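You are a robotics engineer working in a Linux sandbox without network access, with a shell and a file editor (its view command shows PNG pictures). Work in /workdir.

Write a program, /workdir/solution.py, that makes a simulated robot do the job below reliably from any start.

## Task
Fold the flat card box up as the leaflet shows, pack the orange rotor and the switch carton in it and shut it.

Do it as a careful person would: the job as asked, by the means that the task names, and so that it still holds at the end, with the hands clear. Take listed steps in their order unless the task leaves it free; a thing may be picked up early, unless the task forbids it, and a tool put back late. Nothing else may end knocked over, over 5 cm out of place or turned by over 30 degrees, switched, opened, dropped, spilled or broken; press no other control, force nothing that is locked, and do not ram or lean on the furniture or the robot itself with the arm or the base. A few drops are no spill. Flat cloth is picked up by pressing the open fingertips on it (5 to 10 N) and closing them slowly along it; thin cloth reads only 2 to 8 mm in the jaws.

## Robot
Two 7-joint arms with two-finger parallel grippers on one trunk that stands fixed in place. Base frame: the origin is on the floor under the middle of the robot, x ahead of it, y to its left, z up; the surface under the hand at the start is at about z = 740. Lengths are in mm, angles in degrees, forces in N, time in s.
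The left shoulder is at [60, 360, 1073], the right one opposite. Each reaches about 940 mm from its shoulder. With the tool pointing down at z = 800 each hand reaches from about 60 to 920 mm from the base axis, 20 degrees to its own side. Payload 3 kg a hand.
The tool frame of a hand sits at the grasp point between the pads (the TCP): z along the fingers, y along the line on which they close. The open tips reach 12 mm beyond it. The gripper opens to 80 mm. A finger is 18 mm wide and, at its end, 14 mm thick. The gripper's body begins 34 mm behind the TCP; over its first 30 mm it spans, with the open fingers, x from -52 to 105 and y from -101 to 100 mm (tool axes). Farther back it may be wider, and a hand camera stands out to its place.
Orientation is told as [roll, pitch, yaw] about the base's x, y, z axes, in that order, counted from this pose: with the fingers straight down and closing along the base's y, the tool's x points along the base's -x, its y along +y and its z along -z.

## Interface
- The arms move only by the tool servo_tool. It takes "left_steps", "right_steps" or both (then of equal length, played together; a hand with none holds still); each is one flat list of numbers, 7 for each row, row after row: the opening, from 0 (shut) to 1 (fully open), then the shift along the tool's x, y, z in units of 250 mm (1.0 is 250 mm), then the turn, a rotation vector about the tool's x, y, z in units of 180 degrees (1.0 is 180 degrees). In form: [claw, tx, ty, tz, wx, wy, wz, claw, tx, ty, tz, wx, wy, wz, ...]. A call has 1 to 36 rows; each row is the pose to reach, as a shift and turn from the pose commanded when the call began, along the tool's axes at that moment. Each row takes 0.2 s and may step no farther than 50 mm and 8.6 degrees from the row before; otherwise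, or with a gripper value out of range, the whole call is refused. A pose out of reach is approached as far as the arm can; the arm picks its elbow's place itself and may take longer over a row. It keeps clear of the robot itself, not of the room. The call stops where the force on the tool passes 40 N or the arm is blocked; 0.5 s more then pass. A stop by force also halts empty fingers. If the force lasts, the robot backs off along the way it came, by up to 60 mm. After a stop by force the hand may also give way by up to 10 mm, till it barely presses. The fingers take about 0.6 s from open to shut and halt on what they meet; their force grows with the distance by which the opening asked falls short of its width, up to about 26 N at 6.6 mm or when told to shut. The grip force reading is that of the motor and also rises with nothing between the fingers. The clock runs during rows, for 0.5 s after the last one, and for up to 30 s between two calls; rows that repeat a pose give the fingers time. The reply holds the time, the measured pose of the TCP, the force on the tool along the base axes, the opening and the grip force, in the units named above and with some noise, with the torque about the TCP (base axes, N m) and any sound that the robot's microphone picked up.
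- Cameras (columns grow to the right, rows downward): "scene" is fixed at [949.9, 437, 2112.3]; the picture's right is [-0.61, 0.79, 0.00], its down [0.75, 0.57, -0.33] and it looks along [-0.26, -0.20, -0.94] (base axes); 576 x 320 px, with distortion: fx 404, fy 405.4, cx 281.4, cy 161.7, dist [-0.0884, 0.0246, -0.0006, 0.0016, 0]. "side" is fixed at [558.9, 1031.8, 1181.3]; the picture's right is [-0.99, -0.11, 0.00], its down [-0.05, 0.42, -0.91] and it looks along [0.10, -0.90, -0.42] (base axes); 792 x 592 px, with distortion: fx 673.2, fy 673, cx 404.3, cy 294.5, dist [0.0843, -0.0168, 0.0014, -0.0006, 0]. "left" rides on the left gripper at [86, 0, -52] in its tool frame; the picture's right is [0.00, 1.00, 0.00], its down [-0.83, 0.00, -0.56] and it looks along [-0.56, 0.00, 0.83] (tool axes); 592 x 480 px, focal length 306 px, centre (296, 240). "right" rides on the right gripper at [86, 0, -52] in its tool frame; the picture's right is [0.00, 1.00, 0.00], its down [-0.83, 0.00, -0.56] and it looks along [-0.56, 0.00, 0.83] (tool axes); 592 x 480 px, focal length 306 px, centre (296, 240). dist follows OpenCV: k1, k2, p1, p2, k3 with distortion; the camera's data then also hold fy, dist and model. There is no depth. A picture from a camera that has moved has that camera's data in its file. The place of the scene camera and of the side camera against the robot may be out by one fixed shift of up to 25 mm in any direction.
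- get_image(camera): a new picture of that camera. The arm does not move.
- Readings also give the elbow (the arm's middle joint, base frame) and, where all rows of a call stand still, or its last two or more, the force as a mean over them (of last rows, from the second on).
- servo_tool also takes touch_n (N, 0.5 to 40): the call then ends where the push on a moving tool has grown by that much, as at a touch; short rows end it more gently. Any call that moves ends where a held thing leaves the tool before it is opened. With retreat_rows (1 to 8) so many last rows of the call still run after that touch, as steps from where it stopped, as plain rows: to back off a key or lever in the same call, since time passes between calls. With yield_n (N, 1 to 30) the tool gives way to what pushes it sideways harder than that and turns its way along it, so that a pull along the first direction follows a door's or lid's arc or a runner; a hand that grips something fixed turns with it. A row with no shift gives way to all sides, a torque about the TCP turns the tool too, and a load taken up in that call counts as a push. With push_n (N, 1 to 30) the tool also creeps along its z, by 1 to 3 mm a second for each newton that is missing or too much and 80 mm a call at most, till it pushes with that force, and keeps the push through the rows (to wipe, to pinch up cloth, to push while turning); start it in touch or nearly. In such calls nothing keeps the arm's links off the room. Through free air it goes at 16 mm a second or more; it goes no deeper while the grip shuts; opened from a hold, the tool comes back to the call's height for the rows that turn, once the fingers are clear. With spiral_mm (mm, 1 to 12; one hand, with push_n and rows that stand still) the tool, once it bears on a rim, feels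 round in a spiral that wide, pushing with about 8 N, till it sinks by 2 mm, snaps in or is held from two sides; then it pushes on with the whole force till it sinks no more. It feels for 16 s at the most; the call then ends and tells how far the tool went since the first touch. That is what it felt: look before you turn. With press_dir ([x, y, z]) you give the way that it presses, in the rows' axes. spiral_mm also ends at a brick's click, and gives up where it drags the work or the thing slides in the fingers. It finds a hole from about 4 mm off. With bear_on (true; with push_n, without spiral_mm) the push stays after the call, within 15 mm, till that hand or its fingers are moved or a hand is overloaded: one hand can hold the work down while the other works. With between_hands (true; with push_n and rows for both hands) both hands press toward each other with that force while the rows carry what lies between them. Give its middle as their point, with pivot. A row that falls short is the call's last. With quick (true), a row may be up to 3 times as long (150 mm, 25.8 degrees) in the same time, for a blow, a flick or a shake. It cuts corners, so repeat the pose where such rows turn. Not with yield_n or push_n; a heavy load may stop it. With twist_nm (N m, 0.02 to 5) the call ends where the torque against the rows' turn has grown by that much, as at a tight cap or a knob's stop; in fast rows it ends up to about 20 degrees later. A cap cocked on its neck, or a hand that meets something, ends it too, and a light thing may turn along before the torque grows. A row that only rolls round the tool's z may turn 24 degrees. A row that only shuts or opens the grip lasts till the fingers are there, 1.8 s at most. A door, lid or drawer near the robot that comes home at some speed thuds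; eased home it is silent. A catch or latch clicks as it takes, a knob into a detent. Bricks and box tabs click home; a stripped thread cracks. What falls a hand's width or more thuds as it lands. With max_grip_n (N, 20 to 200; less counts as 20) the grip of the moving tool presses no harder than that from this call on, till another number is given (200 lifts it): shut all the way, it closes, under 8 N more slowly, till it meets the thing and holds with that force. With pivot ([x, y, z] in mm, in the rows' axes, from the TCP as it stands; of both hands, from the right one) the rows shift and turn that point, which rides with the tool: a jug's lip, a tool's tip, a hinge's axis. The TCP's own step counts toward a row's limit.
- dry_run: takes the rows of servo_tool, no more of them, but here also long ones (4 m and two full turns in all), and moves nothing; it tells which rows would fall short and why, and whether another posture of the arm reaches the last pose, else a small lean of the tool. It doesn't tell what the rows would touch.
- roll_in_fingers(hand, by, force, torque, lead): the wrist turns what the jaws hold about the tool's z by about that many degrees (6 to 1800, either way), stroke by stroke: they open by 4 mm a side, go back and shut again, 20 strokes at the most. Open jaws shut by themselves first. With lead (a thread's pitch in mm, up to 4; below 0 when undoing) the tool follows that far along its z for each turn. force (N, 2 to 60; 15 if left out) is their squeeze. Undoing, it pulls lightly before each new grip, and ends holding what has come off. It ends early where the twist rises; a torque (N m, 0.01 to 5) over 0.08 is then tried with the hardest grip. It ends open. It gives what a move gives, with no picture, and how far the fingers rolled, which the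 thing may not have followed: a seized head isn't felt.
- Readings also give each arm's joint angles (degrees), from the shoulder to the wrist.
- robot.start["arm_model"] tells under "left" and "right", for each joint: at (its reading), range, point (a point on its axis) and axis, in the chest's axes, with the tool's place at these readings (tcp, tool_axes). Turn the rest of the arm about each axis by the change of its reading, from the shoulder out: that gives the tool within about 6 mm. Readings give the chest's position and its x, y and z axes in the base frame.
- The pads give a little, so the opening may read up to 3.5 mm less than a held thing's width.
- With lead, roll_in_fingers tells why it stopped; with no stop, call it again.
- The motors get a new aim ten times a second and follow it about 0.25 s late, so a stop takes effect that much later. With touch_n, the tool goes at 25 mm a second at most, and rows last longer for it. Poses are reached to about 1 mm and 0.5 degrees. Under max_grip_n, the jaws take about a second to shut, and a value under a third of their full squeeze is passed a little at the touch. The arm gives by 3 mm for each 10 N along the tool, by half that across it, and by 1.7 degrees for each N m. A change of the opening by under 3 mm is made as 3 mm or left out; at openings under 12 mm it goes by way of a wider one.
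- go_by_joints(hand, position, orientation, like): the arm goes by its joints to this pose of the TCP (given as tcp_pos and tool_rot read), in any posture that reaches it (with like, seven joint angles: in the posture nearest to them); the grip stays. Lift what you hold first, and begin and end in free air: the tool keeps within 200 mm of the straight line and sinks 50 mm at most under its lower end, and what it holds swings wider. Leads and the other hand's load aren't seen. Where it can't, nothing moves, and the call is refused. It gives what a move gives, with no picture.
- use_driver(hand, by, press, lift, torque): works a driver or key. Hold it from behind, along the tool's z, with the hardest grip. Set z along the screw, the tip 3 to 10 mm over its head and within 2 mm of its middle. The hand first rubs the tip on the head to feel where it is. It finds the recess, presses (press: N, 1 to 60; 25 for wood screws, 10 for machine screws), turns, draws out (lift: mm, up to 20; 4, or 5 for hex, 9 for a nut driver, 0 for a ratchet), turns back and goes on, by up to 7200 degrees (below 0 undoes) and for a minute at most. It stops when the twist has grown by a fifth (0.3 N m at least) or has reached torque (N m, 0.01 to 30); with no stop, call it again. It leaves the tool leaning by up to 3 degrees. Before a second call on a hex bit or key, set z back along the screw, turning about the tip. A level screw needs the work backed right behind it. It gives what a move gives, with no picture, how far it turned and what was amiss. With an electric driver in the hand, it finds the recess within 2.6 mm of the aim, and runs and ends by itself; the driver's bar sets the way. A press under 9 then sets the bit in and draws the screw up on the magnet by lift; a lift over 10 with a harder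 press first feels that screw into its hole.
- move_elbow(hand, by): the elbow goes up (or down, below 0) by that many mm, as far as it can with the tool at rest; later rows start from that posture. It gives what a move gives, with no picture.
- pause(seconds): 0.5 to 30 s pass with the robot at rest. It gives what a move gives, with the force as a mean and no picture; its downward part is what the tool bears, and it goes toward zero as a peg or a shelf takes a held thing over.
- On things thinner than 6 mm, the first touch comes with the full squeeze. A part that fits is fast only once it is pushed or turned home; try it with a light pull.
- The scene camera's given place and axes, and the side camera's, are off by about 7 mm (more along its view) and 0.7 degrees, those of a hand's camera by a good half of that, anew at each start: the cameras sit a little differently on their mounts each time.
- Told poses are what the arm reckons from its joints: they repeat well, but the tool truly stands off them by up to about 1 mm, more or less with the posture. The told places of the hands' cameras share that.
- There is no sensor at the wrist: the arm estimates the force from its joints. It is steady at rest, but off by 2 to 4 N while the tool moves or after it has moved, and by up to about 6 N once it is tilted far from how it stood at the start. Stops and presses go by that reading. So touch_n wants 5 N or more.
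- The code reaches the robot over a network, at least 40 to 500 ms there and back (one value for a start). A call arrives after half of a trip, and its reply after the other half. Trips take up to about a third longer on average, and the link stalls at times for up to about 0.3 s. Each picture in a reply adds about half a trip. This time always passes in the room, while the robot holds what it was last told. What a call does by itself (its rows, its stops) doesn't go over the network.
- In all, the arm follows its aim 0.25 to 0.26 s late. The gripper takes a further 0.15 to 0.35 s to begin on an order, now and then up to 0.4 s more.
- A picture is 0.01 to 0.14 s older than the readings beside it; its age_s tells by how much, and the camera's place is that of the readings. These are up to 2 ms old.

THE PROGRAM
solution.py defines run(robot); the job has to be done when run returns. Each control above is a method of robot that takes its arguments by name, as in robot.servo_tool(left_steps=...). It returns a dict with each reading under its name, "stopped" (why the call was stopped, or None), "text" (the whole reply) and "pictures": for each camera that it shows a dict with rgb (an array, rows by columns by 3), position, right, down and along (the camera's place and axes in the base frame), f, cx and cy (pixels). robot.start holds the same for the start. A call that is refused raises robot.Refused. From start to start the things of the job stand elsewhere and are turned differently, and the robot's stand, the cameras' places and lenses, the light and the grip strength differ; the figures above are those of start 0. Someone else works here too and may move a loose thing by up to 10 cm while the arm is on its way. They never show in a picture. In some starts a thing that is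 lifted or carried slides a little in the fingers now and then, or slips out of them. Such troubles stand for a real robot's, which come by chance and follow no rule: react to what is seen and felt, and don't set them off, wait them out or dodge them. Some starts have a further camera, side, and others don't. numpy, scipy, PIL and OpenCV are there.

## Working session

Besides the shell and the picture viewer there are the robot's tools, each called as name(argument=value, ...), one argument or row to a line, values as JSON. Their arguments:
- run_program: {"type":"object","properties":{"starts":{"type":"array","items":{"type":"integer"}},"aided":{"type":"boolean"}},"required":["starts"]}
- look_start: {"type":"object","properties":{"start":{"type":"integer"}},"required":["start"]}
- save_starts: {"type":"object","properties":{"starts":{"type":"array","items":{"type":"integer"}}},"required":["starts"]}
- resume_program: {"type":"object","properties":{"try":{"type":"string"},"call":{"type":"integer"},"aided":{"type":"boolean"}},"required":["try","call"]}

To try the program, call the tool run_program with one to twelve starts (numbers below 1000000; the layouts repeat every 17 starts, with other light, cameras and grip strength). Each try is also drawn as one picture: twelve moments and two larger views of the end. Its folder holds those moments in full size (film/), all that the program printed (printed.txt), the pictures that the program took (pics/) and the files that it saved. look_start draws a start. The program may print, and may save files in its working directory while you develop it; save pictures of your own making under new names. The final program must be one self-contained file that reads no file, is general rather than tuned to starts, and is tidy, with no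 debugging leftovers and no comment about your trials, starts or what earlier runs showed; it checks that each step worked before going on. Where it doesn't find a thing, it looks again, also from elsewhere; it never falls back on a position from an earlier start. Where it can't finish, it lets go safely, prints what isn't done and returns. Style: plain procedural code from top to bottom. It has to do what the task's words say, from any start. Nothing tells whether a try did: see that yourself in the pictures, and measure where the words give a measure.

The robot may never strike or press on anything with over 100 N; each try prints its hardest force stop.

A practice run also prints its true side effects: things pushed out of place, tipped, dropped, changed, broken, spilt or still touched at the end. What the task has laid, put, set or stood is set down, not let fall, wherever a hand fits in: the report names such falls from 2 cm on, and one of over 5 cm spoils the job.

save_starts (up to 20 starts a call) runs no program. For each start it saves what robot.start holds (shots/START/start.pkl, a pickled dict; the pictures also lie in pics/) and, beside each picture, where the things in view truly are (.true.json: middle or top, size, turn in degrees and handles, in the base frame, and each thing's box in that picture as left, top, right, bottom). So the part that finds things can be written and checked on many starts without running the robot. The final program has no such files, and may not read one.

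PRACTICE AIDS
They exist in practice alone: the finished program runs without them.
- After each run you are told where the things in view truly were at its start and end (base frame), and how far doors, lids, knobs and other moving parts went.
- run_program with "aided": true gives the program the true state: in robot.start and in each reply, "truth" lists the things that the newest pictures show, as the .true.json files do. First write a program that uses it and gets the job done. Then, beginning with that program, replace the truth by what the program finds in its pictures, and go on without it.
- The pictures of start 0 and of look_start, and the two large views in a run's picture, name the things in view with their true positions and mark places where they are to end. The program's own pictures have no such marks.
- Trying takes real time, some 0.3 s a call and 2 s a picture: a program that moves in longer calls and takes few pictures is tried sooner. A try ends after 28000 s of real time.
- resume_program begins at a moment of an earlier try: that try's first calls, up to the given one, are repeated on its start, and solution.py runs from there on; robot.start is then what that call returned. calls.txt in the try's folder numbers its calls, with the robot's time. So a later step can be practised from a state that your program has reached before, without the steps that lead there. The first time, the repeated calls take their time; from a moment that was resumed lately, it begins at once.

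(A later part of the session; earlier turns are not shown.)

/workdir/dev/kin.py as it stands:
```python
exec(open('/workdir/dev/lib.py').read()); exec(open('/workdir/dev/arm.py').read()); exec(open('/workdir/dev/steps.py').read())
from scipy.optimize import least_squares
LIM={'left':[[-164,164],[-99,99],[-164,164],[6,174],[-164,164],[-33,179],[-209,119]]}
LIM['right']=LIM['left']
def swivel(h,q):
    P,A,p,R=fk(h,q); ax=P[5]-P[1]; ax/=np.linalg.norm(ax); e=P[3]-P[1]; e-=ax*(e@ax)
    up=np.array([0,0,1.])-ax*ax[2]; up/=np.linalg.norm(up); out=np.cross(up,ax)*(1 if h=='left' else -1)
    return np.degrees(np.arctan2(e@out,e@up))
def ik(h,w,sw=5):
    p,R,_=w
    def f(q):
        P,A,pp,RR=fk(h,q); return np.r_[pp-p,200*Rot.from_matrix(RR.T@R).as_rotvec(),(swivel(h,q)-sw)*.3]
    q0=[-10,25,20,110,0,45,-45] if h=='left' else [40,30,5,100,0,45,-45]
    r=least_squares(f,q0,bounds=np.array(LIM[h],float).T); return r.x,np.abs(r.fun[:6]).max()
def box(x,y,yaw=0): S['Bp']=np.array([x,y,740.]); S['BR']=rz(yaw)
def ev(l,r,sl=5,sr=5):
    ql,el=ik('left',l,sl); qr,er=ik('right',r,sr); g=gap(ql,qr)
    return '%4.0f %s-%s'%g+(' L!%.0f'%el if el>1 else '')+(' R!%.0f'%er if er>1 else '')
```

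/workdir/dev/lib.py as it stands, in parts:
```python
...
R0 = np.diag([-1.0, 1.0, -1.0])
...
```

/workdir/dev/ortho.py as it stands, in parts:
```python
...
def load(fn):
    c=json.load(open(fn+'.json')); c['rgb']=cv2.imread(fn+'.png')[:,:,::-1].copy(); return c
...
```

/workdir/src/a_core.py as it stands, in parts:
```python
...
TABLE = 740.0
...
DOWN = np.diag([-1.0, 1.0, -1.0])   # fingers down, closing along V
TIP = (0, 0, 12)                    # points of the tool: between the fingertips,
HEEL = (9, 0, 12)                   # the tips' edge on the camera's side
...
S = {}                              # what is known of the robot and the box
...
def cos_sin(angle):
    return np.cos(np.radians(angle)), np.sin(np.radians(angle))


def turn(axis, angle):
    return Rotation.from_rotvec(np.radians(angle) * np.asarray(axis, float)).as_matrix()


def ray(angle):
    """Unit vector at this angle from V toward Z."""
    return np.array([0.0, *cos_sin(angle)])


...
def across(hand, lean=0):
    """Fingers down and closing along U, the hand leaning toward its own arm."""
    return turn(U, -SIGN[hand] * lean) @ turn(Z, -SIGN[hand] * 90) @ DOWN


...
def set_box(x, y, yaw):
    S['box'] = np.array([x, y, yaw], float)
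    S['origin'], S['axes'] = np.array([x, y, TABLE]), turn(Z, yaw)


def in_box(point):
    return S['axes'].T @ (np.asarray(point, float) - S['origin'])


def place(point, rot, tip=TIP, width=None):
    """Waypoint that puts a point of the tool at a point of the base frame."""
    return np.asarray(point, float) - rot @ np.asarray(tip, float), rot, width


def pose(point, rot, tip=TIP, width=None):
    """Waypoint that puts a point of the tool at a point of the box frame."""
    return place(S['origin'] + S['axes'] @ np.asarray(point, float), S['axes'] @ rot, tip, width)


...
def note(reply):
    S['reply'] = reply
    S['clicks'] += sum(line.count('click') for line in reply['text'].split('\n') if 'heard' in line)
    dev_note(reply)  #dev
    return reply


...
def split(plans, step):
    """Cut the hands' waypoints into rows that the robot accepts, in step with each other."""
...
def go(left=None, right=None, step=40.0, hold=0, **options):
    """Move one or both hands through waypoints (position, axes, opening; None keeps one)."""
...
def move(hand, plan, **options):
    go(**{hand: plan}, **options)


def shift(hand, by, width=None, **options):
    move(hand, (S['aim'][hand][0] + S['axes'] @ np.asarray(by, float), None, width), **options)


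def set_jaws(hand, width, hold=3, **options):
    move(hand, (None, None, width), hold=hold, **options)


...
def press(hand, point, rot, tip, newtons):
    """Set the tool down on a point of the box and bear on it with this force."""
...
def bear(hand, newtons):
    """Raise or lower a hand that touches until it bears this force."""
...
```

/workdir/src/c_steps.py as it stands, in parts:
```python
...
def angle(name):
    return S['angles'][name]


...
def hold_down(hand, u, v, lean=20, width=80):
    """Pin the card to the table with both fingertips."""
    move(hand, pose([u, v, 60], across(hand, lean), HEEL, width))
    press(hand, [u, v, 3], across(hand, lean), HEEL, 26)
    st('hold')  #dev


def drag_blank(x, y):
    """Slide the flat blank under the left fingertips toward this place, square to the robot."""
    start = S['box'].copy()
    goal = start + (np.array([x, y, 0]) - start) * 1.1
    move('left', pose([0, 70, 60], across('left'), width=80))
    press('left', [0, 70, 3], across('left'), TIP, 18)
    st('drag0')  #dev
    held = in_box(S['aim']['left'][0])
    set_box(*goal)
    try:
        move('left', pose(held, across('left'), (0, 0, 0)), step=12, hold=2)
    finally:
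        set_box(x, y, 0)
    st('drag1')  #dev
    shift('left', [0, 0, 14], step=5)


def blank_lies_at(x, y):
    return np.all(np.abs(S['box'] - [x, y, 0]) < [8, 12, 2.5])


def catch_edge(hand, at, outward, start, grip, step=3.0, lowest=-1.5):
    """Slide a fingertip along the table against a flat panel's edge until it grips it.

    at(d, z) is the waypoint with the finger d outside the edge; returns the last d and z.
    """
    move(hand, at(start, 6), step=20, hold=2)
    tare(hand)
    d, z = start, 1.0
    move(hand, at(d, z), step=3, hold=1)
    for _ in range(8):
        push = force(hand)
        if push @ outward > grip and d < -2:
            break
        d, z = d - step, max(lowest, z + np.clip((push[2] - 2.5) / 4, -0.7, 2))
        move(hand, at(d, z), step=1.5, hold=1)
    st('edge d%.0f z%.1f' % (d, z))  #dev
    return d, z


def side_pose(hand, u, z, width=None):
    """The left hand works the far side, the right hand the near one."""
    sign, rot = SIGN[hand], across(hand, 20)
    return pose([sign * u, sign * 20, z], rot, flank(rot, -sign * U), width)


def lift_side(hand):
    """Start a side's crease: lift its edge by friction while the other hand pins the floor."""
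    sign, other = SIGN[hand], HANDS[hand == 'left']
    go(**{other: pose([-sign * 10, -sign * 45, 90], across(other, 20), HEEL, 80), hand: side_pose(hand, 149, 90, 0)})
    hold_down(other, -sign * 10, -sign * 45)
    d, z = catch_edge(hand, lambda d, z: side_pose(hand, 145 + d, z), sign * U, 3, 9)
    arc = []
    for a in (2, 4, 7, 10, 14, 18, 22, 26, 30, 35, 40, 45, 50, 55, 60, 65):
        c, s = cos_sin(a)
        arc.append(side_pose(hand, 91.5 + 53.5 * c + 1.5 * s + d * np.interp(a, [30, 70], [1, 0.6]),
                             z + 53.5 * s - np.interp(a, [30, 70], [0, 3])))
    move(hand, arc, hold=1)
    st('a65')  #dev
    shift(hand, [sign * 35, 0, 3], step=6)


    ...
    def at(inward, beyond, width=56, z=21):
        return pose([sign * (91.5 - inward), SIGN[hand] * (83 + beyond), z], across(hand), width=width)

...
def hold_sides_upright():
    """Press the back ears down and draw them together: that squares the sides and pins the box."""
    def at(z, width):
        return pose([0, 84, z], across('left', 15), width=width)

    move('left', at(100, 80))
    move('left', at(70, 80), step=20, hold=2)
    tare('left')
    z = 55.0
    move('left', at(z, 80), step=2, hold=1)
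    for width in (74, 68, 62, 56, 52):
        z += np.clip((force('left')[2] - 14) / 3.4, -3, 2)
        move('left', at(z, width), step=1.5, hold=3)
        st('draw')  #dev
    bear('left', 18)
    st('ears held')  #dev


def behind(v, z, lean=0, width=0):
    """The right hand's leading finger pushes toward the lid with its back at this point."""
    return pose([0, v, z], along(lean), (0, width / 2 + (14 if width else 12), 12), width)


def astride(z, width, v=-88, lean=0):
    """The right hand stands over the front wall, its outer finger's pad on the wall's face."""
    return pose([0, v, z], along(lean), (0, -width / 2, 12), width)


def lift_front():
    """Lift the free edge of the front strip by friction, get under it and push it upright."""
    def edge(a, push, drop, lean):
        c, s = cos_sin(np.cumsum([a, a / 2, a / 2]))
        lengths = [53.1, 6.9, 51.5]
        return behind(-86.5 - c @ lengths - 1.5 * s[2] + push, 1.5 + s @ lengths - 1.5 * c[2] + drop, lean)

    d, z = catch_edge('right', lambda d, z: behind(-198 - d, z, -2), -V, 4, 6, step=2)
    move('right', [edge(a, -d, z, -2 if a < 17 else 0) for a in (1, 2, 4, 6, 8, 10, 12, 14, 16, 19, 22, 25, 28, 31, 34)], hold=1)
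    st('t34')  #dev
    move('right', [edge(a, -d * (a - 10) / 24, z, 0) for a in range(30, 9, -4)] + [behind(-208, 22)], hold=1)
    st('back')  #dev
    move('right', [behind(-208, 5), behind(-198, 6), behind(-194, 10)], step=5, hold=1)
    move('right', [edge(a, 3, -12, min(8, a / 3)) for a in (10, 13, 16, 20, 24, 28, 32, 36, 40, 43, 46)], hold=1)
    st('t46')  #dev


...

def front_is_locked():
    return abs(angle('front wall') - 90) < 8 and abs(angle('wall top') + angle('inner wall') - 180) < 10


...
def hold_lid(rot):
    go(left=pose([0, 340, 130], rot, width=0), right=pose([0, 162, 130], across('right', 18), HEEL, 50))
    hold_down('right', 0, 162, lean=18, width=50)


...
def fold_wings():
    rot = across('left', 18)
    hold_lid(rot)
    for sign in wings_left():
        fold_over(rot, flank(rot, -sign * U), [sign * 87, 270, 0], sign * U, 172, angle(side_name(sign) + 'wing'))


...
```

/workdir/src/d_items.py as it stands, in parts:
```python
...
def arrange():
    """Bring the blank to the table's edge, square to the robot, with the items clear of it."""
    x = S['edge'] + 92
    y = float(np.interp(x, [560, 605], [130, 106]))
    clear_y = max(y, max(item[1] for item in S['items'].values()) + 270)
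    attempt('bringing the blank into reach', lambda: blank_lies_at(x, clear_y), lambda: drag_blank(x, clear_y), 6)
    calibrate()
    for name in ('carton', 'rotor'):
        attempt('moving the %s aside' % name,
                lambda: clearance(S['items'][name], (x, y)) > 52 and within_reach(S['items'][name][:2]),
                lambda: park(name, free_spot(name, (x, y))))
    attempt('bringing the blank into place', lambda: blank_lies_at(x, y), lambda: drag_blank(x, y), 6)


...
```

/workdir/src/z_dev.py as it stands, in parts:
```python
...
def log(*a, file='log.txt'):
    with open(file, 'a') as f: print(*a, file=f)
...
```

```bash
cd /workdir && python3 - <<'E'
import re
s=open('src/a_core.py').read()
s=s.replace("""    S['reply'] = reply
    S['clicks']""","""    if 'left_tcp_pos' in reply:
        S['reply'] = reply
    S['clicks']""")
open('src/a_core.py','w').write(s)
E
cat > dev/mock.py <<'E'
# kinematic stand-in: catches python errors, checks reach and arm-to-arm gaps
import sys,os,pickle,json,numpy as np
from scipy.spatial.transform import Rotation as Rot
K={}; exec(open('/workdir/dev/kin.py').read(),K)
from scipy.optimize import least_squares
n=int(sys.argv[1]); IK=len(sys.argv)>2
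os.makedirs('/tmp/mock',exist_ok=True); os.chdir('/tmp/mock'); os.system('rm -f *.txt *.jsonl')
G={}; exec(compile(open('/workdir/solution.py').read(),'solution.py','exec'),G)
st=pickle.load(open(f'/workdir/shots/{n}/start.pkl','rb')); T={}
for c in ['scene','side','left','right']:
    f=f'/workdir/shots/{n}/pics/000_{c}.true.json'
    if os.path.exists(f):
        for t in json.load(open(f))['things']: T[t['name']]=t
class R:
    Refused=Exception
    def __init__(s):
        s.start=dict(st,truth=list(T.values())); s.r=dict(s.start); s.P={h:(np.array(st[h+'_tcp_pos'],float),G['DOWN'].copy()) for h in ('left','right')}; s.q={h:np.array(st[h+'_joint angles'],float) for h in s.P}; s.worst={}
    def servo_tool(s,**k):
        r=dict(s.r,stopped=None,text='',pictures={}); tr={}
        for h in s.P:
            if h+'_steps' not in k: continue
            rows=np.array(k[h+'_steps']).reshape(-1,7); assert 1<=len(rows)<=36; p0,R0=s.P[h]; pp,RR=p0,R0; tr[h]=[]
            for w in rows:
                assert 0<=w[0]<=1,w; p=p0+R0@w[1:4]*250; Rn=R0@Rot.from_rotvec(w[4:]*np.pi).as_matrix()
                assert np.linalg.norm(p-pp)<=50 and np.degrees(Rot.from_matrix(RR.T@Rn).magnitude())<=8.6; pp,RR=p,Rn; tr[h].append((p,Rn))
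            s.P[h]=(pp,RR); r[h+'_tcp_pos']=list(pp); r[h+'_tool_rot']=list(Rot.from_matrix(RR@G['DOWN'].T).as_euler('xyz',degrees=True)); r[h+'_gripper_width']=max(w[0]*80,44 if 'max_grip_n' in k or s.r[h+'_gripper_width']==44 and w[0]==0 else 0)
        N=len(rows); r['clock']=s.r['clock']+.2*N+.9; s.r=r
        if IK:
            import traceback; who='/'.join(f.name for f in traceback.extract_stack() if f.filename=='solution.py' and f.name not in('run','go','move','attempt','<lambda>','fold_box','shift','arrange'))
            for i in sorted({*range(2,N,4),N-1}):
                for h in tr:
                    p,Rn=tr[h][i]
                    def f(q):
                        P,A,pp,RR=K['fk'](h,q); return np.r_[pp-p,200*Rot.from_matrix(RR.T@Rn).as_rotvec(),(K['swivel'](h,q)-3)*.3]
                    lim=np.array(K['LIM'][h],float).T
                    o=least_squares(f,np.clip(s.q[h],lim[0]+.1,lim[1]-.1),bounds=lim,xtol=1e-3,ftol=1e-3,max_nfev=15); s.q[h]=o.x
                    if np.abs(o.fun[:6]).max()>1.5: s.worst[who+' reach '+h]=min(s.worst.get(who+' reach '+h,(0,)),(-round(np.abs(o.fun[:6]).max()),))
                g=K['gap'](s.q['left'],s.q['right'])
                if g[0]<25: s.worst[who]=min(s.worst.get(who,(99,)),(round(g[0]),*g[1:]))
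        return r
    def get_image(s,camera): return dict(stopped=None,text='',pictures={},truth=list(T.values()))
    def pause(s,**k): return s.r
rb=R(); S=G['S']; real=G['look']
G['look']=lambda:None; G['find_item']=lambda n:None
def attempt(what,done,action,tries=3):
    if done(): return
    action(); A=S['angles']
    if 'lifting' in what: A[what[12:]]=30
    if 'creasing' in what: A['near side']=A['far side']=76
    if 'flap' in what: A['flap']=57
    if 'back wall' in what: A['back wall']=25
    G['go_home'](); G['stage'](what)
G['attempt']=attempt
if 'survey_mock' in G: G['survey']=G['survey_mock']
G['run'](rb); print(open('log.txt').read().strip().split('\n')[-1]); print(rb.worst)
E
./mk truth; python3 dev/mock.py 11; (python3 dev/mock.py 10 ik > /tmp/m10.txt 2>&1 &  python3 dev/mock.py 5 ik; wait; sleep 5; cat /tmp/m10.txt)
```

```text
The box is folded, packed and shut.
shuttlid #359 t=716 box 442 130 0.0
{}
The box is folded, packed and shut.
shuttlid #395 t=789 box 602 108 0.0
{'drag_blank': (-58, 'l7', 'block'), 'go_home': (-60, 'l6', 'block'), 'lift_side/hold_down/press': (20, 'head', 'body'), 'lift_side/hold_down/press/bear': (10, 'head', 'body'), 'lift_side': (15, 'head', 'l7'), 'crease_sides': (12, 'body', 'body'), 'fold_front/roll_front_over': (17, 'block', 'body'), 'fold_front/lock_tabs': (21, 'block', 'body'), 'fold_wings/fold_over/catch_edge': (25, 'head', 'head')}
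The box is folded, packed and shut.
shuttlid #371 t=737 box 424 130 0.0
{'crease_sides': (12, 'body', 'body'), 'fold_front/roll_front_over': (10, 'head', 'l6'), 'fold_front/lock_tabs': (15, 'head', 'l7'), 'fold_front/lock_tabs/set_jaws': (21, 'head', 'l7'), 'fold_wings/fold_over reach left': (-22,), 'fold_wings/fold_over/catch_edge reach left': (-3,), 'go_home reach left': (-24,), 'fold_flap/fold_over reach left': (-2,)}
```

```bash
cd /workdir && python3 - <<'E'
s=open('src/c_steps.py').read()
s=s.replace("""    move('left', pose([0, 70, 60], across('left'), width=80))
    press('left', [0, 70, 3]""","""    go(left=pose([0, 70, 60], across('left'), width=80),
       right=place([x, min(y, start[1]) - 230, TABLE + 200], across('right')))
    press('left', [0, 70, 3]""")
s=s.replace("""    go(**{other: pose([-sign * 10, -sign * 45, 90], across(other, 20), HEEL, 80), hand: side_pose(hand, 149, 90, 0)})
""","""    go(**{other: [pose([-sign * 10, -sign * 45, z], across(other, 20), HEEL, 80) for z in (90, 40)],
          hand: [side_pose(hand, 149, z, 0) for z in (90, 25)]})
""")
s=s.replace("""    move(hand, pose([u, v, 60], across(hand, lean), HEEL, width))
    press(hand, [u, v, 3], across(hand, lean), HEEL, 26)""","""    move(hand, pose([u, v, 40], across(hand, lean), HEEL, width))
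    press(hand, [u, v, 3], across(hand, lean), HEEL, 26)""")
s=s.replace("across('left', 15)","across('left', 21)")
s=s.replace("""    rot = across('left', 18)
    hold_lid(rot)""","""    rot = across('left', 20)
    hold_lid(rot)""")
open('src/c_steps.py','w').write(s)
s=open('src/d_items.py').read()
s=s.replace("""    x = S['edge'] + 92
    y = float(np.interp(x, [560, 605], [130, 106]))""","""    x = max(S['edge'] + 92, 455)
    y = float(np.interp(x, [500, 560, 605], [145, 130, 106]))""")
open('src/d_items.py','w').write(s)
E
./mk truth; (python3 dev/mock.py 10 ik > /tmp/m10.txt 2>&1 &  python3 dev/mock.py 5 ik; wait; sleep 3; cat /tmp/m10.txt)
```

```text
The box is folded, packed and shut.
shuttlid #395 t=788 box 602 108 0.0
{'lift_side': (15, 'head', 'l7'), 'crease_sides': (12, 'body', 'body'), 'fold_front/roll_front_over': (24, 'block', 'body')}
The box is folded, packed and shut.
shuttlid #359 t=715 box 455 145 0.0
{'crease_sides': (12, 'body', 'body'), 'fold_front/roll_front_over': (24, 'block', 'body')}
```

run_program(
  starts=[11,5],
  aided=true,
)

```text
start 11: the program ran to its end; ended at 486 s after 272 calls; force stops 5, the hardest at 44 N; side effects: none; picture: runs/057_start11/film.png
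truly, at the start (base frame, mm): flat card box middle [568.0, 65.0, 741.0], turned -2.0 degrees; orange rotor middle [636.0, -211.0, 749.0], turned -89.0 degrees; flat card box inside top [568.0, 67.0, 743.0], turned -2.0 degrees; switch carton middle [497.0, -232.0, 749.0], turned -21.0 degrees; flat card box left back ear middle [454.0, 182.0, 741.0], turned to 0.0 degrees (shut 90.0, open 0.0); flat card box back wall middle [572.0, 178.0, 741.0], turned to -0.0 degrees (shut 90.0, open 0.0); flat card box left lid wing middle [469.0, 294.0, 741.0], turned to 0.0 degrees (shut 90.0, open 0.0); flat card box left side middle [449.0, 70.0, 741.0], turned to 0.0 degrees (shut 90.0, open 0.0); flat card box lid middle [576.0, 286.0, 741.0], turned to 0.0 degrees (shut 90.0, open 0.0); flat card box inner wall middle [561.0, -108.0, 741.0], turned to -0.0 degrees (shut 90.0, open 0.0); flat card box wall top middle [562.0, -78.0, 741.0], turned to -0.0 degrees (shut 90.0, open 0.0); flat card box right back ear middle [690.0, 173.0, 741.0], turned to 0.0 degrees (shut 90.0, open 0.0); flat card box left front ear middle [445.0, -43.0, 741.0], turned to -0.0 degrees (shut 90.0, open 0.0); flat card box right lid wing middle [684.0, 285.0, 741.0], turned to 0.0 degrees (shut 90.0, open 0.0); flat card box front wall middle [563.0, -48.0, 741.0], turned to -0.0 degrees (shut 90.0, open 0.0); flat card box lid flap middle [581.0, 389.0, 741.0], turned to 0.0 degrees (shut 90.0, open 0.0)
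truly, at the end (base frame, mm): flat card box middle [462.0, 128.0, 742.0], turned 3.0 degrees; orange rotor middle [636.0, -211.0, 749.0], turned -89.0 degrees; flat card box inside top [462.0, 130.0, 743.0], turned 3.0 degrees; switch carton middle [497.0, -232.0, 749.0], turned -21.0 degrees; flat card box inner wall middle [467.0, 33.0, 799.0], turned to 51.0 degrees (shut 90.0, open 0.0); flat card box wall top middle [468.0, 8.0, 785.0], turned to 54.8 degrees (shut 90.0, open 0.0); flat card box front wall middle [467.0, 25.0, 762.0], turned to 49.6 degrees (shut 90.0, open 0.0); flat card box left front ear middle [397.0, 39.0, 774.0], turned to 84.1 degrees (shut 90.0, open 0.0); flat card box right front ear middle [536.0, 45.0, 774.0], turned to 83.4 degrees (shut 90.0, open 0.0); flat card box left back ear middle [389.0, 208.0, 774.0], turned to 90.4 degrees (shut 90.0, open 0.0); flat card box right back ear middle [528.0, 214.0, 774.0], turned to 90.7 degrees (shut 90.0, open 0.0); flat card box lid middle [452.0, 349.0, 742.0], turned to -0.0 degrees (shut 90.0, open 0.0); flat card box back wall middle [457.0, 242.0, 742.0], turned to 0.0 degrees (shut 90.0, open 0.0); flat card box left side middle [365.0, 124.0, 767.0], turned to 76.2 degrees (shut 90.0, open 0.0); flat card box right side middle [560.0, 133.0, 767.0], turned to 75.9 degrees (shut 90.0, open 0.0); flat card box left lid wing middle [345.0, 348.0, 742.0], turned to 0.1 degrees (shut 90.0, open 0.0)
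truly, parts that move: flat card box left back ear turns from 90 (shut) to 0 (open) degrees: 0 at the start, -2.6 to 168.9 on the way, 90.4 at the end; flat card box back wall turns from 90 (shut) to 0 (open) degrees: -0 at the start, -0.2 to 1.2 on the way, 0 at the end; flat card box left lid wing turns from 90 (shut) to 0 (open) degrees: 0 at the start, 0 to 0.1 on the way, 0.1 at the end; flat card box left side turns from 90 (shut) to 0 (open) degrees: 0 at the start, 0 to 136.4 on the way, 76.2 at the end; flat card box lid turns from 90 (shut) to 0 (open) degrees: 0 at the start, -0.1 to 1.4 on the way, -0 at the end; flat card box inner wall turns from 90 (shut) to 0 (open) degrees: -0 at the start, -0 to 110.2 on the way, 51 at the end; flat card box wall top turns from 90 (shut) to 0 (open) degrees: -0 at the start, -0.3 to 96.3 on the way, 54.8 at the end; flat card box right back ear turns from 90 (shut) to 0 (open) degrees: 0 at the start, -0.3 to 168.3 on the way, 90.7 at the end
lifting the far side: stopped in row 4 (right hand): the force on the tool passed its limit at 40 N (the readings are from after the stop); the commanded pose is now the measured one
lifting the far side: stopped in row 4 (right hand): the force on the tool passed its limit at 40 N (the readings are from after the stop); the commanded pose is now the measured one
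folding and locking the front wall: stopped in row 1 (left hand): the force on the tool passed its limit at 40 N (the readings are from after the stop); the commanded pose is now the measured one
folding and locking the front wall: stopped in row 10 (right hand): the force on the tool passed its limit at 41 N (the readings are from after the stop); the commanded pose is now the measured one
folding and locking the front wall: stopped in row 9 (right hand): the force on the tool passed its limit at 44 N (the readings are from after the stop); the commanded pose is now the measured one
Not done: folding and locking the front wall, and what follows it.

start 5: the program ran to its end; ended at 110 s after 72 calls; force stops 0; side effects: none; picture: runs/057_start5/film.png
truly, at the start (base frame, mm): flat card box middle [746.0, 295.0, 741.0], turned 17.0 degrees; orange rotor middle [747.0, -68.0, 749.0], turned -125.0 degrees; flat card box inside top [745.0, 297.0, 743.0], turned 17.0 degrees; switch carton middle [609.0, -36.0, 749.0], turned -30.0 degrees; flat card box left back ear middle [600.0, 368.0, 741.0], turned to 0.0 degrees (shut 90.0, open 0.0); flat card box left side middle [633.0, 260.0, 741.0], turned to 0.0 degrees (shut 90.0, open 0.0); flat card box left lid wing middle [577.0, 478.0, 741.0], turned to 0.0 degrees (shut 90.0, open 0.0); flat card box left front ear middle [666.0, 153.0, 741.0], turned to -0.0 degrees (shut 90.0, open 0.0); flat card box back wall middle [713.0, 403.0, 741.0], turned to -0.0 degrees (shut 90.0, open 0.0); flat card box lid middle [681.0, 507.0, 741.0], turned to 0.0 degrees (shut 90.0, open 0.0); flat card box front wall middle [779.0, 187.0, 741.0], turned to -0.0 degrees (shut 90.0, open 0.0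)
truly, at the end (base frame, mm): flat card box middle [606.0, 235.0, 741.0], turned 3.0 degrees; orange rotor middle [747.0, -68.0, 749.0], turned -125.0 degrees; flat card box inside top [606.0, 237.0, 743.0], turned 3.0 degrees; switch carton middle [609.0, -36.0, 749.0], turned -30.0 degrees; flat card box front wall middle [611.0, 122.0, 742.0], turned to 0.0 degrees (shut 90.0, open 0.0); flat card box wall top middle [613.0, 92.0, 742.0], turned to 0.0 degrees (shut 90.0, open 0.0); flat card box lid middle [595.0, 456.0, 741.0], turned to -0.0 degrees (shut 90.0, open 0.0); flat card box back wall middle [600.0, 348.0, 741.0], turned to 0.0 degrees (shut 90.0, open 0.0); flat card box inner wall middle [614.0, 63.0, 742.0], turned to 0.0 degrees (shut 90.0, open 0.0); flat card box left front ear middle [494.0, 117.0, 742.0], turned to 0.0 degrees (shut 90.0, open 0.0); flat card box right lid wing middle [702.0, 465.0, 742.0], turned to 0.0 degrees (shut 90.0, open 0.0); flat card box left lid wing middle [487.0, 454.0, 742.0], turned to 0.0 degrees (shut 90.0, open 0.0); flat card box right front ear middle [729.0, 129.0, 742.0], turned to 0.0 degrees (shut 90.0, open 0.0); flat card box right back ear middle [718.0, 353.0, 742.0], turned to 0.0 degrees (shut 90.0, open 0.0); flat card box left back ear middle [483.0, 342.0, 742.0], turned to 0.1 degrees (shut 90.0, open 0.0); flat card box left side middle [488.0, 229.0, 742.0], turned to 0.1 degrees (shut 90.0, open 0.0)
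truly, parts that move: flat card box left back ear turns from 90 (shut) to 0 (open) degrees: 0 at the start, 0 to 0.1 on the way, 0.1 at the end; flat card box left side turns from 90 (shut) to 0 (open) degrees: 0 at the start, 0 to 0.1 on the way, 0.1 at the end; flat card box left lid wing turns from 90 (shut) to 0 (open) degrees: 0 at the start, 0 to 0 on the way, 0 at the end; flat card box left front ear turns from 90 (shut) to 0 (open) degrees: -0 at the start, -0 to -0 on the way, 0 at the end; flat card box back wall turns from 90 (shut) to 0 (open) degrees: -0 at the start, -0 to -0 on the way, 0 at the end; flat card box lid turns from 90 (shut) to 0 (open) degrees: 0 at the start, 0 to 0 on the way, -0 at the end; flat card box front wall turns from 90 (shut) to 0 (open) degrees: -0 at the start, -0 to 0.1 on the way, 0 at the end; flat card box wall top turns from 90 (shut) to 0 (open) degrees: -0 at the start, -0 to -0 on the way, 0 at the end
Not done: bringing the blank into reach, and what follows it.
```

```bash
cd /workdir; cat > dev/L <<'E'
#!/bin/bash
# L [run]: stage logs of all tries of a run
n=${1:-$(ls /workdir/runs | tail -1 | cut -c1-3)}
for d in /workdir/runs/${n}_*; do echo "# $(basename $d)"; cat $d/log.txt | sed 's/  */ /g; s/-0\.0/0/g'; done
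E
dev/L
```

```text
# 057_start11
surve #5 t=3 box 568 65 -2.4 rotor 636 -211 -44 carton 497 -232 -21
bringblankintoreach #17 t=25 box 485 135 -1.4 
bringblankintoreach #27 t=40 box 463 142 -0.6 
calib #34 t=50 box 463 142 -0.6 
TROUBLE lifting the far side stopped in row 4 (right hand): the force on the tool passed its limit at 40 N (the readings are from after the
liftifarside #51 t=74 box 460 143 -0.3 
TROUBLE lifting the far side stopped in row 4 (right hand): the force on the tool passed its limit at 40 N (the readings are from after the
liftifarside #68 t=99 box 459 144 0.3 
liftifarside #86 t=127 box 458 145 0.7 Fs=30
liftinearside #104 t=156 box 458 145 0.8 Ns=29
creassides #114 t=176 box 458 144 1.7 Ns=76 Fs=75 NF=-1 NB=-1
foldifrontears #143 t=230 box 457 144 1.7 Ns=74 NF=84 FF=83
foldibackears #172 t=285 box 458 145 1.6 Fs=73 NB=90 FB=91
TROUBLE folding and locking the front wall stopped in row 1 (left hand): the force on the tool passed its limit at 40 N (the readings are from after the 
foldiandlockifrontwall #211 t=362 box 459 125 2.2 Ns=79 Fs=79 NF=85 FF=85 fw=51 wt=51 iw=57
TROUBLE folding and locking the front wall stopped in row 10 (right hand): the force on the tool passed its limit at 41 N (the readings are from after th
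foldiandlockifrontwall #241 t=423 box 461 128 2.5 Ns=76 Fs=77 NF=84 FF=84 fw=48 wt=54 iw=54
TROUBLE folding and locking the front wall stopped in row 9 (right hand): the force on the tool passed its limit at 44 N (the readings are from after the
foldiandlockifrontwall #272 t=485 box 462 128 2.7 fw=50 iw=51
GIVEUP folding and locking the front wall
# 057_start5
surve #5 t=2 box 746 295 17.0 rotor 747 -68 -80 carton 609 -36 -30
bringblankintoreach #17 t=25 box 646 242 8.6 
bringblankintoreach #28 t=44 box 618 238 6.0 
bringblankintoreach #39 t=60 box 609 238 5.1 
bringblankintoreach #50 t=76 box 608 237 4.5 
bringblankintoreach #61 t=93 box 606 236 3.8 
bringblankintoreach #72 t=109 box 606 236 2.8 
GIVEUP bringing the blank into reach
```

```bash
cd /workdir; head -62 runs/057_start11/detail.txt | cut -c1-125 | grep -v "^swung\|^pinch"; echo; sed -n 1,12p runs/057_start5/detail.txt | cut -c1-120; stat -c '%y %n' runs/057_*/detail.txt runs/057_*/solution.py
```

```text
== surve #5 t=3 box 568 65 -2.4  rotor 636 -211 -44 carton 497 -232 -21
drag0 #11 t=16 L -1 70 2.6 F -7 4 17 w80 | 0 0 y-2 
drag1 #12 t=20 L -9 76 3.2 F 4 -3 15 w80 | 32 -11 y-1 
== bringblankintoreach #17 t=25 box 485 135 -1.4 
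drag0 #21 t=33 L -1 70 3.0 F -4 2 14 w80 | 0 0 y-1 
drag1 #22 t=35 L -2 69 3.0 F 3 0 13 w80 | 8 -3 y-1 
== bringblankintoreach #27 t=40 box 463 142 -0.6 
== calib #34 t=50 box 463 142 -0.6 
hold #41 t=61 L 160 11 28.9 F 1 0 -1 R -10 -36 5.9 F -5 -6 23 w80 | 0 1 y-1 
   >> stopped in row 4 (right hand): the force on the tool passed its limit at 40 N 
trouble #46 t=68 L 155 12 4.1 F 0 0 -2 R -11 -36 6.3 F 0 -2 1 w80 | -3 1 y0 
== liftifarside #51 t=74 box 460 143 -0.3 
hold #58 t=85 L 161 12 28.8 F 0 1 -1 R -11 -36 5.9 F -5 -6 26 w80 | 0 0 y0 
   >> stopped in row 4 (right hand): the force on the tool passed its limit at 40 N 
trouble #63 t=93 L 156 14 3.9 F 1 0 0 R -11 -35 6.3 F 1 -1 1 w80 | -1 1 y0 
== liftifarside #68 t=99 box 459 144 0.3 
hold #75 t=110 L 161 11 28.3 F 1 0 -1 R -11 -37 5.8 F -4 -6 25 w80 | 0 0 y0 
edge d-6 z-0.8 #80 t=117 L 156 12 4.7 F 10 2 -1 R -11 -36 5.8 F -5 -6 25 w80 | -1 1 y1 
a65 #81 t=122 L 126 12 51.2 F 7 3 2 R -12 -36 6.0 F -4 -6 25 w80 | -1 1 y1 Fs=64
== liftifarside #86 t=127 box 458 145 0.7 Fs=30
hold #93 t=138 L 9 36 5.7 F -3 3 25 w80 R -162 -11 27.5 F -1 -2 -1 | 0 0 y1 Fs=30
edge d-6 z0.1 #98 t=146 L 9 36 5.7 F -1 3 25 w80 R -156 -12 3.2 F -10 -2 4 | 0 0 y1 
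a65 #99 t=150 L 10 36 5.7 F 1 2 24 w80 R -128 -12 49.8 F -7 -4 3 | 1 0 y1 Ns=62
== liftinearside #104 t=156 box 458 145 0.8 Ns=29
q136 #108 t=169 L 73 12 36.7 F 6 2 1 R -74 -11 35.3 F -5 -3 2 | -1 0 y1 Ns=136 Fs=134 NF=-2 NB=-3
== creassides #114 t=176 box 458 144 1.7 Ns=76 Fs=75 NF=-1 NB=-1
hold #119 t=185 L -2 156 5.8 F -4 0 24 w80 | -1 0 y2 Ns=76 Fs=75 NF=-1 NB=-1
== foldifrontears #143 t=230 box 457 144 1.7 Ns=74 NF=84 FF=83
hold #148 t=239 R -2 -155 4.0 F -2 -7 25 w80 | 0 0 y2 Ns=74 NF=84
== foldibackears #172 t=285 box 458 145 1.6 Fs=73 NB=90 FB=91
draw #177 t=297 L 0 84 56.2 F 0 0 7 w73 R -1 -214 99.3 F -1 -1 -1 | 0 0 y2 Ns=78 Fs=76 NB=90
draw #178 t=299 L 0 84 54.6 F 1 1 7 w67 R -1 -214 99.2 F -1 0 0 | 0 0 y2 Ns=80 Fs=78
draw #179 t=301 L 0 84 52.5 F 0 1 7 w62 R -1 -214 99.2 F -1 0 -1 | 0 0 y2 Ns=81 Fs=81
draw #180 t=303 L 0 84 50.3 F 1 1 6 w55 R -1 -214 99.2 F -1 -1 -1 | 0 0 y2 Ns=83 Fs=83
draw #181 t=305 L 0 84 48.6 F 1 1 5 w51 R -1 -214 99.2 F -1 0 0 | 0 0 y2 Ns=85 Fs=85 NB=91 FB=92
ears held #183 t=307 L 0 84 46.5 F -1 1 14 w50 R -1 -214 99.3 F -1 0 -1 | 0 0 y2 Ns=86 Fs=86
edge d-4 z0.9 #189 t=316 L 1 84 46.4 F 0 2 13 w50 R -1 -209 0.6 F -2 -8 2 | 0 1 y2 NB=93 FB=93
t34 #190 t=320 L 1 83 46.3 F 1 1 13 w50 R -1 -165 84.9 F -1 -6 4 | 0 3 y2 NB=95 FB=95 fw=38 wt=13 iw=12
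back #191 t=323 L 1 83 46.2 F 1 0 13 w50 R -1 -221 20.5 F 0 -1 0 | 0 3 y2 Fs=86 fw=14 wt=1 iw=1
t46 #193 t=328 L 1 83 46.0 F 1 0 13 w50 R -1 -135 83.9 F -2 -3 2 | 1 4 y2 NF=86 FF=86 NB=96 FB=97 fw=59 wt=9 iw=8
opened #194 t=333 L 1 83 45.9 F 1 1 12 w50 R -1 -150 85.8 F 0 -1 0 w41 | 1 4 y2 t1 fw=65 wt=6 iw=6
psi25 #196 t=338 L 1 83 45.6 F 2 0 10 w50 R -1 -78 60.6 F -2 -4 4 w42 | 2 5 y2 Ns=87 NF=90 FF=91 NB=98 FB=99 fw=90 wt=49 iw=1
B z30 w38 #198 t=342 L 1 82 44.0 F 2 -1 6 w50 R 0 -68 33.1 F -1 1 5 w38 | 2 7 y2 Ns=90 Fs=90 NF=90 FF=90 NB=101 FB=102 fw=90 
B z24 w30 #199 t=344 L 1 82 43.9 F 2 -1 7 w50 R -1 -71 25.7 F 1 2 3 w30 | 2 7 y2 iw=55
B z14 w27 #200 t=346 L 1 82 43.9 F 2 0 7 w50 R -1 -72 16.2 F 0 4 5 w27 | 2 7 y2 iw=64
B z14 w22 #201 t=348 L 0 82 44.2 F 2 0 8 w50 R -1 -72 16.2 F -1 7 4 w23 | 1 4 y2 NB=99 FB=100 iw=66
B z14 w17 #202 t=349 L 0 83 44.7 F 2 1 8 w51 R 0 -76 16.8 F -1 4 7 w19 | 1 3 y2 NB=97 FB=98 wt=83 iw=83
   >> stopped in row 4 (right hand): the held thing left the tool
B z13 w13 #204 t=352 L 0 83 43.9 F 0 0 10 w51 R -1 -78 16.5 F -5 3 8 w12 | 1 3 y2 Ns=92 Fs=92 wt=70 iw=105
palm 9 #205 t=354 L 1 83 43.9 F 0 0 11 w51 R 0 -79 14.8 F -3 6 10 w12 | 1 3 y2 
   >> stopped in row 1 (left hand): the force on the tool passed its limit at 40 N 
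trouble #206 t=355 L 1 83 45.2 F 1 1 3 w52 R 0 -80 13.8 F -1 -2 0 w9 | 1 3 y2 iw=110
== foldiandlockifrontwall #211 t=362 box 459 125 2.2 Ns=79 Fs=79 NF=85 FF=85 fw=51 wt=51 iw=57
draw #216 t=372 L 1 84 54.3 F 0 1 8 w74 R 0 -213 100.3 F 0 0 0 | 0 0 y2 Ns=81 Fs=81 NF=84 FF=83 NB=91 FB=91 fw=51 wt=51 iw=57

== surve #5 t=2 box 746 295 17.0  rotor 747 -68 -80 carton 609 -36 -30
drag0 #11 t=16 L -1 70 3.3 F -4 2 18 w80 | 0 0 y17 
drag1 #12 t=20 L -10 65 3.2 F 6 3 18 w79 | 46 9 y9 
== bringblankintoreach #17 t=25 box 646 242 8.6 
drag0 #22 t=36 L -1 71 3.3 F -3 0 18 w80 | 0 0 y9 
drag1 #23 t=38 L -1 70 3.3 F 5 0 15 w79 | 18 5 y6 
== bringblankintoreach #28 t=44 box 618 238 6.0 
drag0 #33 t=53 L -1 70 3.2 F -4 0 18 w80 | 0 1 y6 
drag1 #34 t=55 L 2 70 3.1 F 6 1 15 w79 | 10 4 y5 
== bringblankintoreach #39 t=60 box 609 238 5.1 
drag0 #44 t=69 L -1 70 3.2 F -5 -1 18 w80 | 1 0 y5 
drag1 #45 t=71 L 1 70 3.2 F 0 1 17 w80 | 7 3 y5 
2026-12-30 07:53:34.973596813 +0000 runs/057_start11/detail.txt
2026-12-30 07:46:49.493579710 +0000 runs/057_start5/detail.txt
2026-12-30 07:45:06.977575386 +0000 runs/057_start11/solution.py
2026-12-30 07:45:06.228801826 +0000 runs/057_start5/solution.py
```

```bash
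cd /workdir && python3 - <<'E'
s=open('src/c_steps.py').read()
a=s.index('def drag_blank'); b=s.index('def blank_lies_at')
s=s[:a]+'''def drag_blank(x, y):
    """Slide the flat blank under the left fingertips toward this place, square to the robot.

    The card lags behind the fingers, so they go farther than it has to.
    """
    start = S['box'].copy()
    way = np.array([x - start[0], y - start[1], 0.0])
    lag = S['axes'].T @ way * 0.37
    lag *= min(1, 110 / max(np.linalg.norm(lag), 1))
    spin = np.clip(-start[2] * 1.3, -25, 25)
    rot = turn(Z, -spin / 2) @ turn(Z, -45) @ DOWN
    go(left=pose(60 * V - lag / 2 + 60 * Z, rot, width=80), right=place([x, min(y, start[1]) - 250, TABLE + 200], across('right')))
    press('left', 60 * V - lag / 2 + 3 * Z, rot, TIP, 18)
    st('drag0')  #dev
    height = in_box(S['aim']['left'][0])[2]
    set_box(x, y, 0)
    move('left', pose(60 * V + lag / 2 + height * Z, turn(Z, spin) @ rot, (0, 0, 0)), step=12, hold=2)
    st('drag1')  #dev
    shift('left', [0, 0, 14], step=5)


'''+s[b:]
s=s.replace("[8, 12, 2.5])","[8, 12, 3])")
s=s.replace("HEEL, 26)","HEEL, 21)")
s=s.replace("""        move(hand, at(d, z), step=1.5, hold=1)
""","""        move(hand, at(d, z), step=1.5, hold=1)
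        st(' creep d%.0f z%.1f' % (d, z))  #dev
""")
s=s.replace("across('left', 21)","across('left', 17)").replace("bear('left', 18)","bear('left', 22)").replace("pose([0, 84, ","pose([0, 85, ").replace("        st('draw')  #dev\n","")
a=s.index('def lift_front'); b=s.index('def front_is_locked')
s=s[:a]+'''def lift_front(flat):
    """Lift the free edge of the front strip by friction, get under it and push it upright."""
    def edge(a, push, drop, lean):
        c, s = cos_sin(np.cumsum([a, a / 2, a / 2]))
        lengths = [53.1, 6.9, 51.5]
        return behind(-86.5 - c @ lengths - 1.5 * s[2] + push, 1.5 + s @ lengths - 1.5 * c[2] + drop, lean)

    if flat:
        d, z = catch_edge('right', lambda d, z: behind(-198 - d, z, -2), -V, 4, 6, step=2)
        move('right', [edge(a, -d, z, -2 if a < 17 else 0) for a in (1, 2, 4, 6, 8, 10, 12, 14, 16, 19, 22, 25, 28, 31, 34)], hold=1)
        st('t34')  #dev
        move('right', [edge(a, -d * (a - 10) / 24, z, 0) for a in range(30, 9, -4)], hold=1)
    move('right', behind(-208, 22))
    move('right', [behind(-208, 5), behind(-198, 6), behind(-194, 10)], step=5, hold=1)
    move('right', [edge(a, 3, -12, min(8, a / 3)) for a in (10, 13, 16, 20, 24, 28, 32, 36, 40, 43, 46)], hold=1)
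    st('t46')  #dev


def roll_front_over():
    """Open the jaws behind the upright strip and roll its inner wall over the ears."""
    def over(a, radius, lean):
        return behind(*(np.array([0, -85.5, 54.6]) + radius * ray(a) + 1.5 * ray(a + 90))[1:], lean, 42)

    move('right', [behind(-115, 92, 8, width) for width in np.repeat(range(0, 43, 7), 2)], step=8, hold=2)
    bear('left', 22)
    move('right', [behind(-100, 96, 10, 42), over(80, 43, 12)], step=8, hold=1)
    move('right', [over(65, 43, 16), over(45, 43, 22), over(25, 45, 26)], step=5, hold=1)
    st('psi25')  #dev


def gather_front():
    """Bring a front wall that was rolled over before, and has sprung back, between the jaws."""
    move('right', astride(100, 80, -145, 30))
    move('right', astride(30, 80, -140, 30), step=15)
    move('right', [astride(1.5 + 45 * cos_sin(a)[1], 80, -88 - 45 * cos_sin(a)[0], 30) for a in range(40, 91, 10)], step=8, hold=1)
    move('right', [astride(46, width, -89, 26) for width in np.repeat(range(77, 41, -7), 2)], hold=1)
    st('gathered')  #dev


def lock_tabs():
    """Slide down astride the double wall and close it under the palm until its tabs click home."""
    bear('left', 18)
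    move('right', [astride(46, 42, -89, 20), astride(43, 42, -88, 14), astride(37, 42, -87.5, 8)], step=3, hold=1)
    for z, width, lean in ((30, 38, 4), (24, 30, 0), (15, 27, 0)):
        move('right', astride(z, width, -87, lean), step=3, hold=2)
        st('B z%d w%d' % (z, width))  #dev
    shift('left', [0, 0, 30], step=4)
    shift('left', [0, 60, 30])
    S['clicks'] = 0
    for z, width in ((14, 22), (14, 17), (13, 13)):
        move('right', astride(z, width, -87), step=3, hold=3)
        st('B z%d w%d' % (z, width))  #dev
    for z in (9, 6, 12, 4):
        move('right', pose([0, -82, z], DOWN), step=2, hold=1)
        st('palm %d' % z)  #dev
        set_jaws('right', 7.5, hold=5)
        st('w7.5')  #dev
        set_jaws('right', 16, hold=5)
        st('w16')  #dev
        move('right', pose([0, -82, 4], DOWN), step=2, hold=2)
        st('palm 4')  #dev
        if S['clicks']:
            break
    move('right', pose([0, -82, 2], DOWN), step=2, hold=2)
    st('palm 2')  #dev
    move('right', pose([0, -82, 20], DOWN), step=4)


def fold_front():
    bend = angle('front wall') + angle('wall top') + angle('inner wall')
    go(left=pose([0, 85, 110], across('left', 17), width=80), right=behind(-202, 130))
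    hold_sides_upright()
    if bend < 100:
        lift_front(bend < 10)
        roll_front_over()
    else:
        gather_front()
    lock_tabs()


'''+s[b:]
open('src/c_steps.py','w').write(s)
E
./mk truth; python3 dev/mock.py 10 ik
```

```text
The box is folded, packed and shut.
shuttlid #372 t=737 box 455 145 0.0
{'lift_side reach right': (-3,), 'crease_sides': (12, 'body', 'body'), 'fold_ears/fold_ear reach right': (-3,), 'fold_front/lock_tabs': (13, 'head', 'l6'), 'fold_front/lock_tabs reach right': (-2,), 'fold_wings/hold_lid/hold_down reach right': (-2,), 'go_home reach right': (-3,), 'fold_flap/hold_lid/hold_down reach right': (-2,), 'pack reach right': (-4,), 'pack/release reach right': (-2,)}
```

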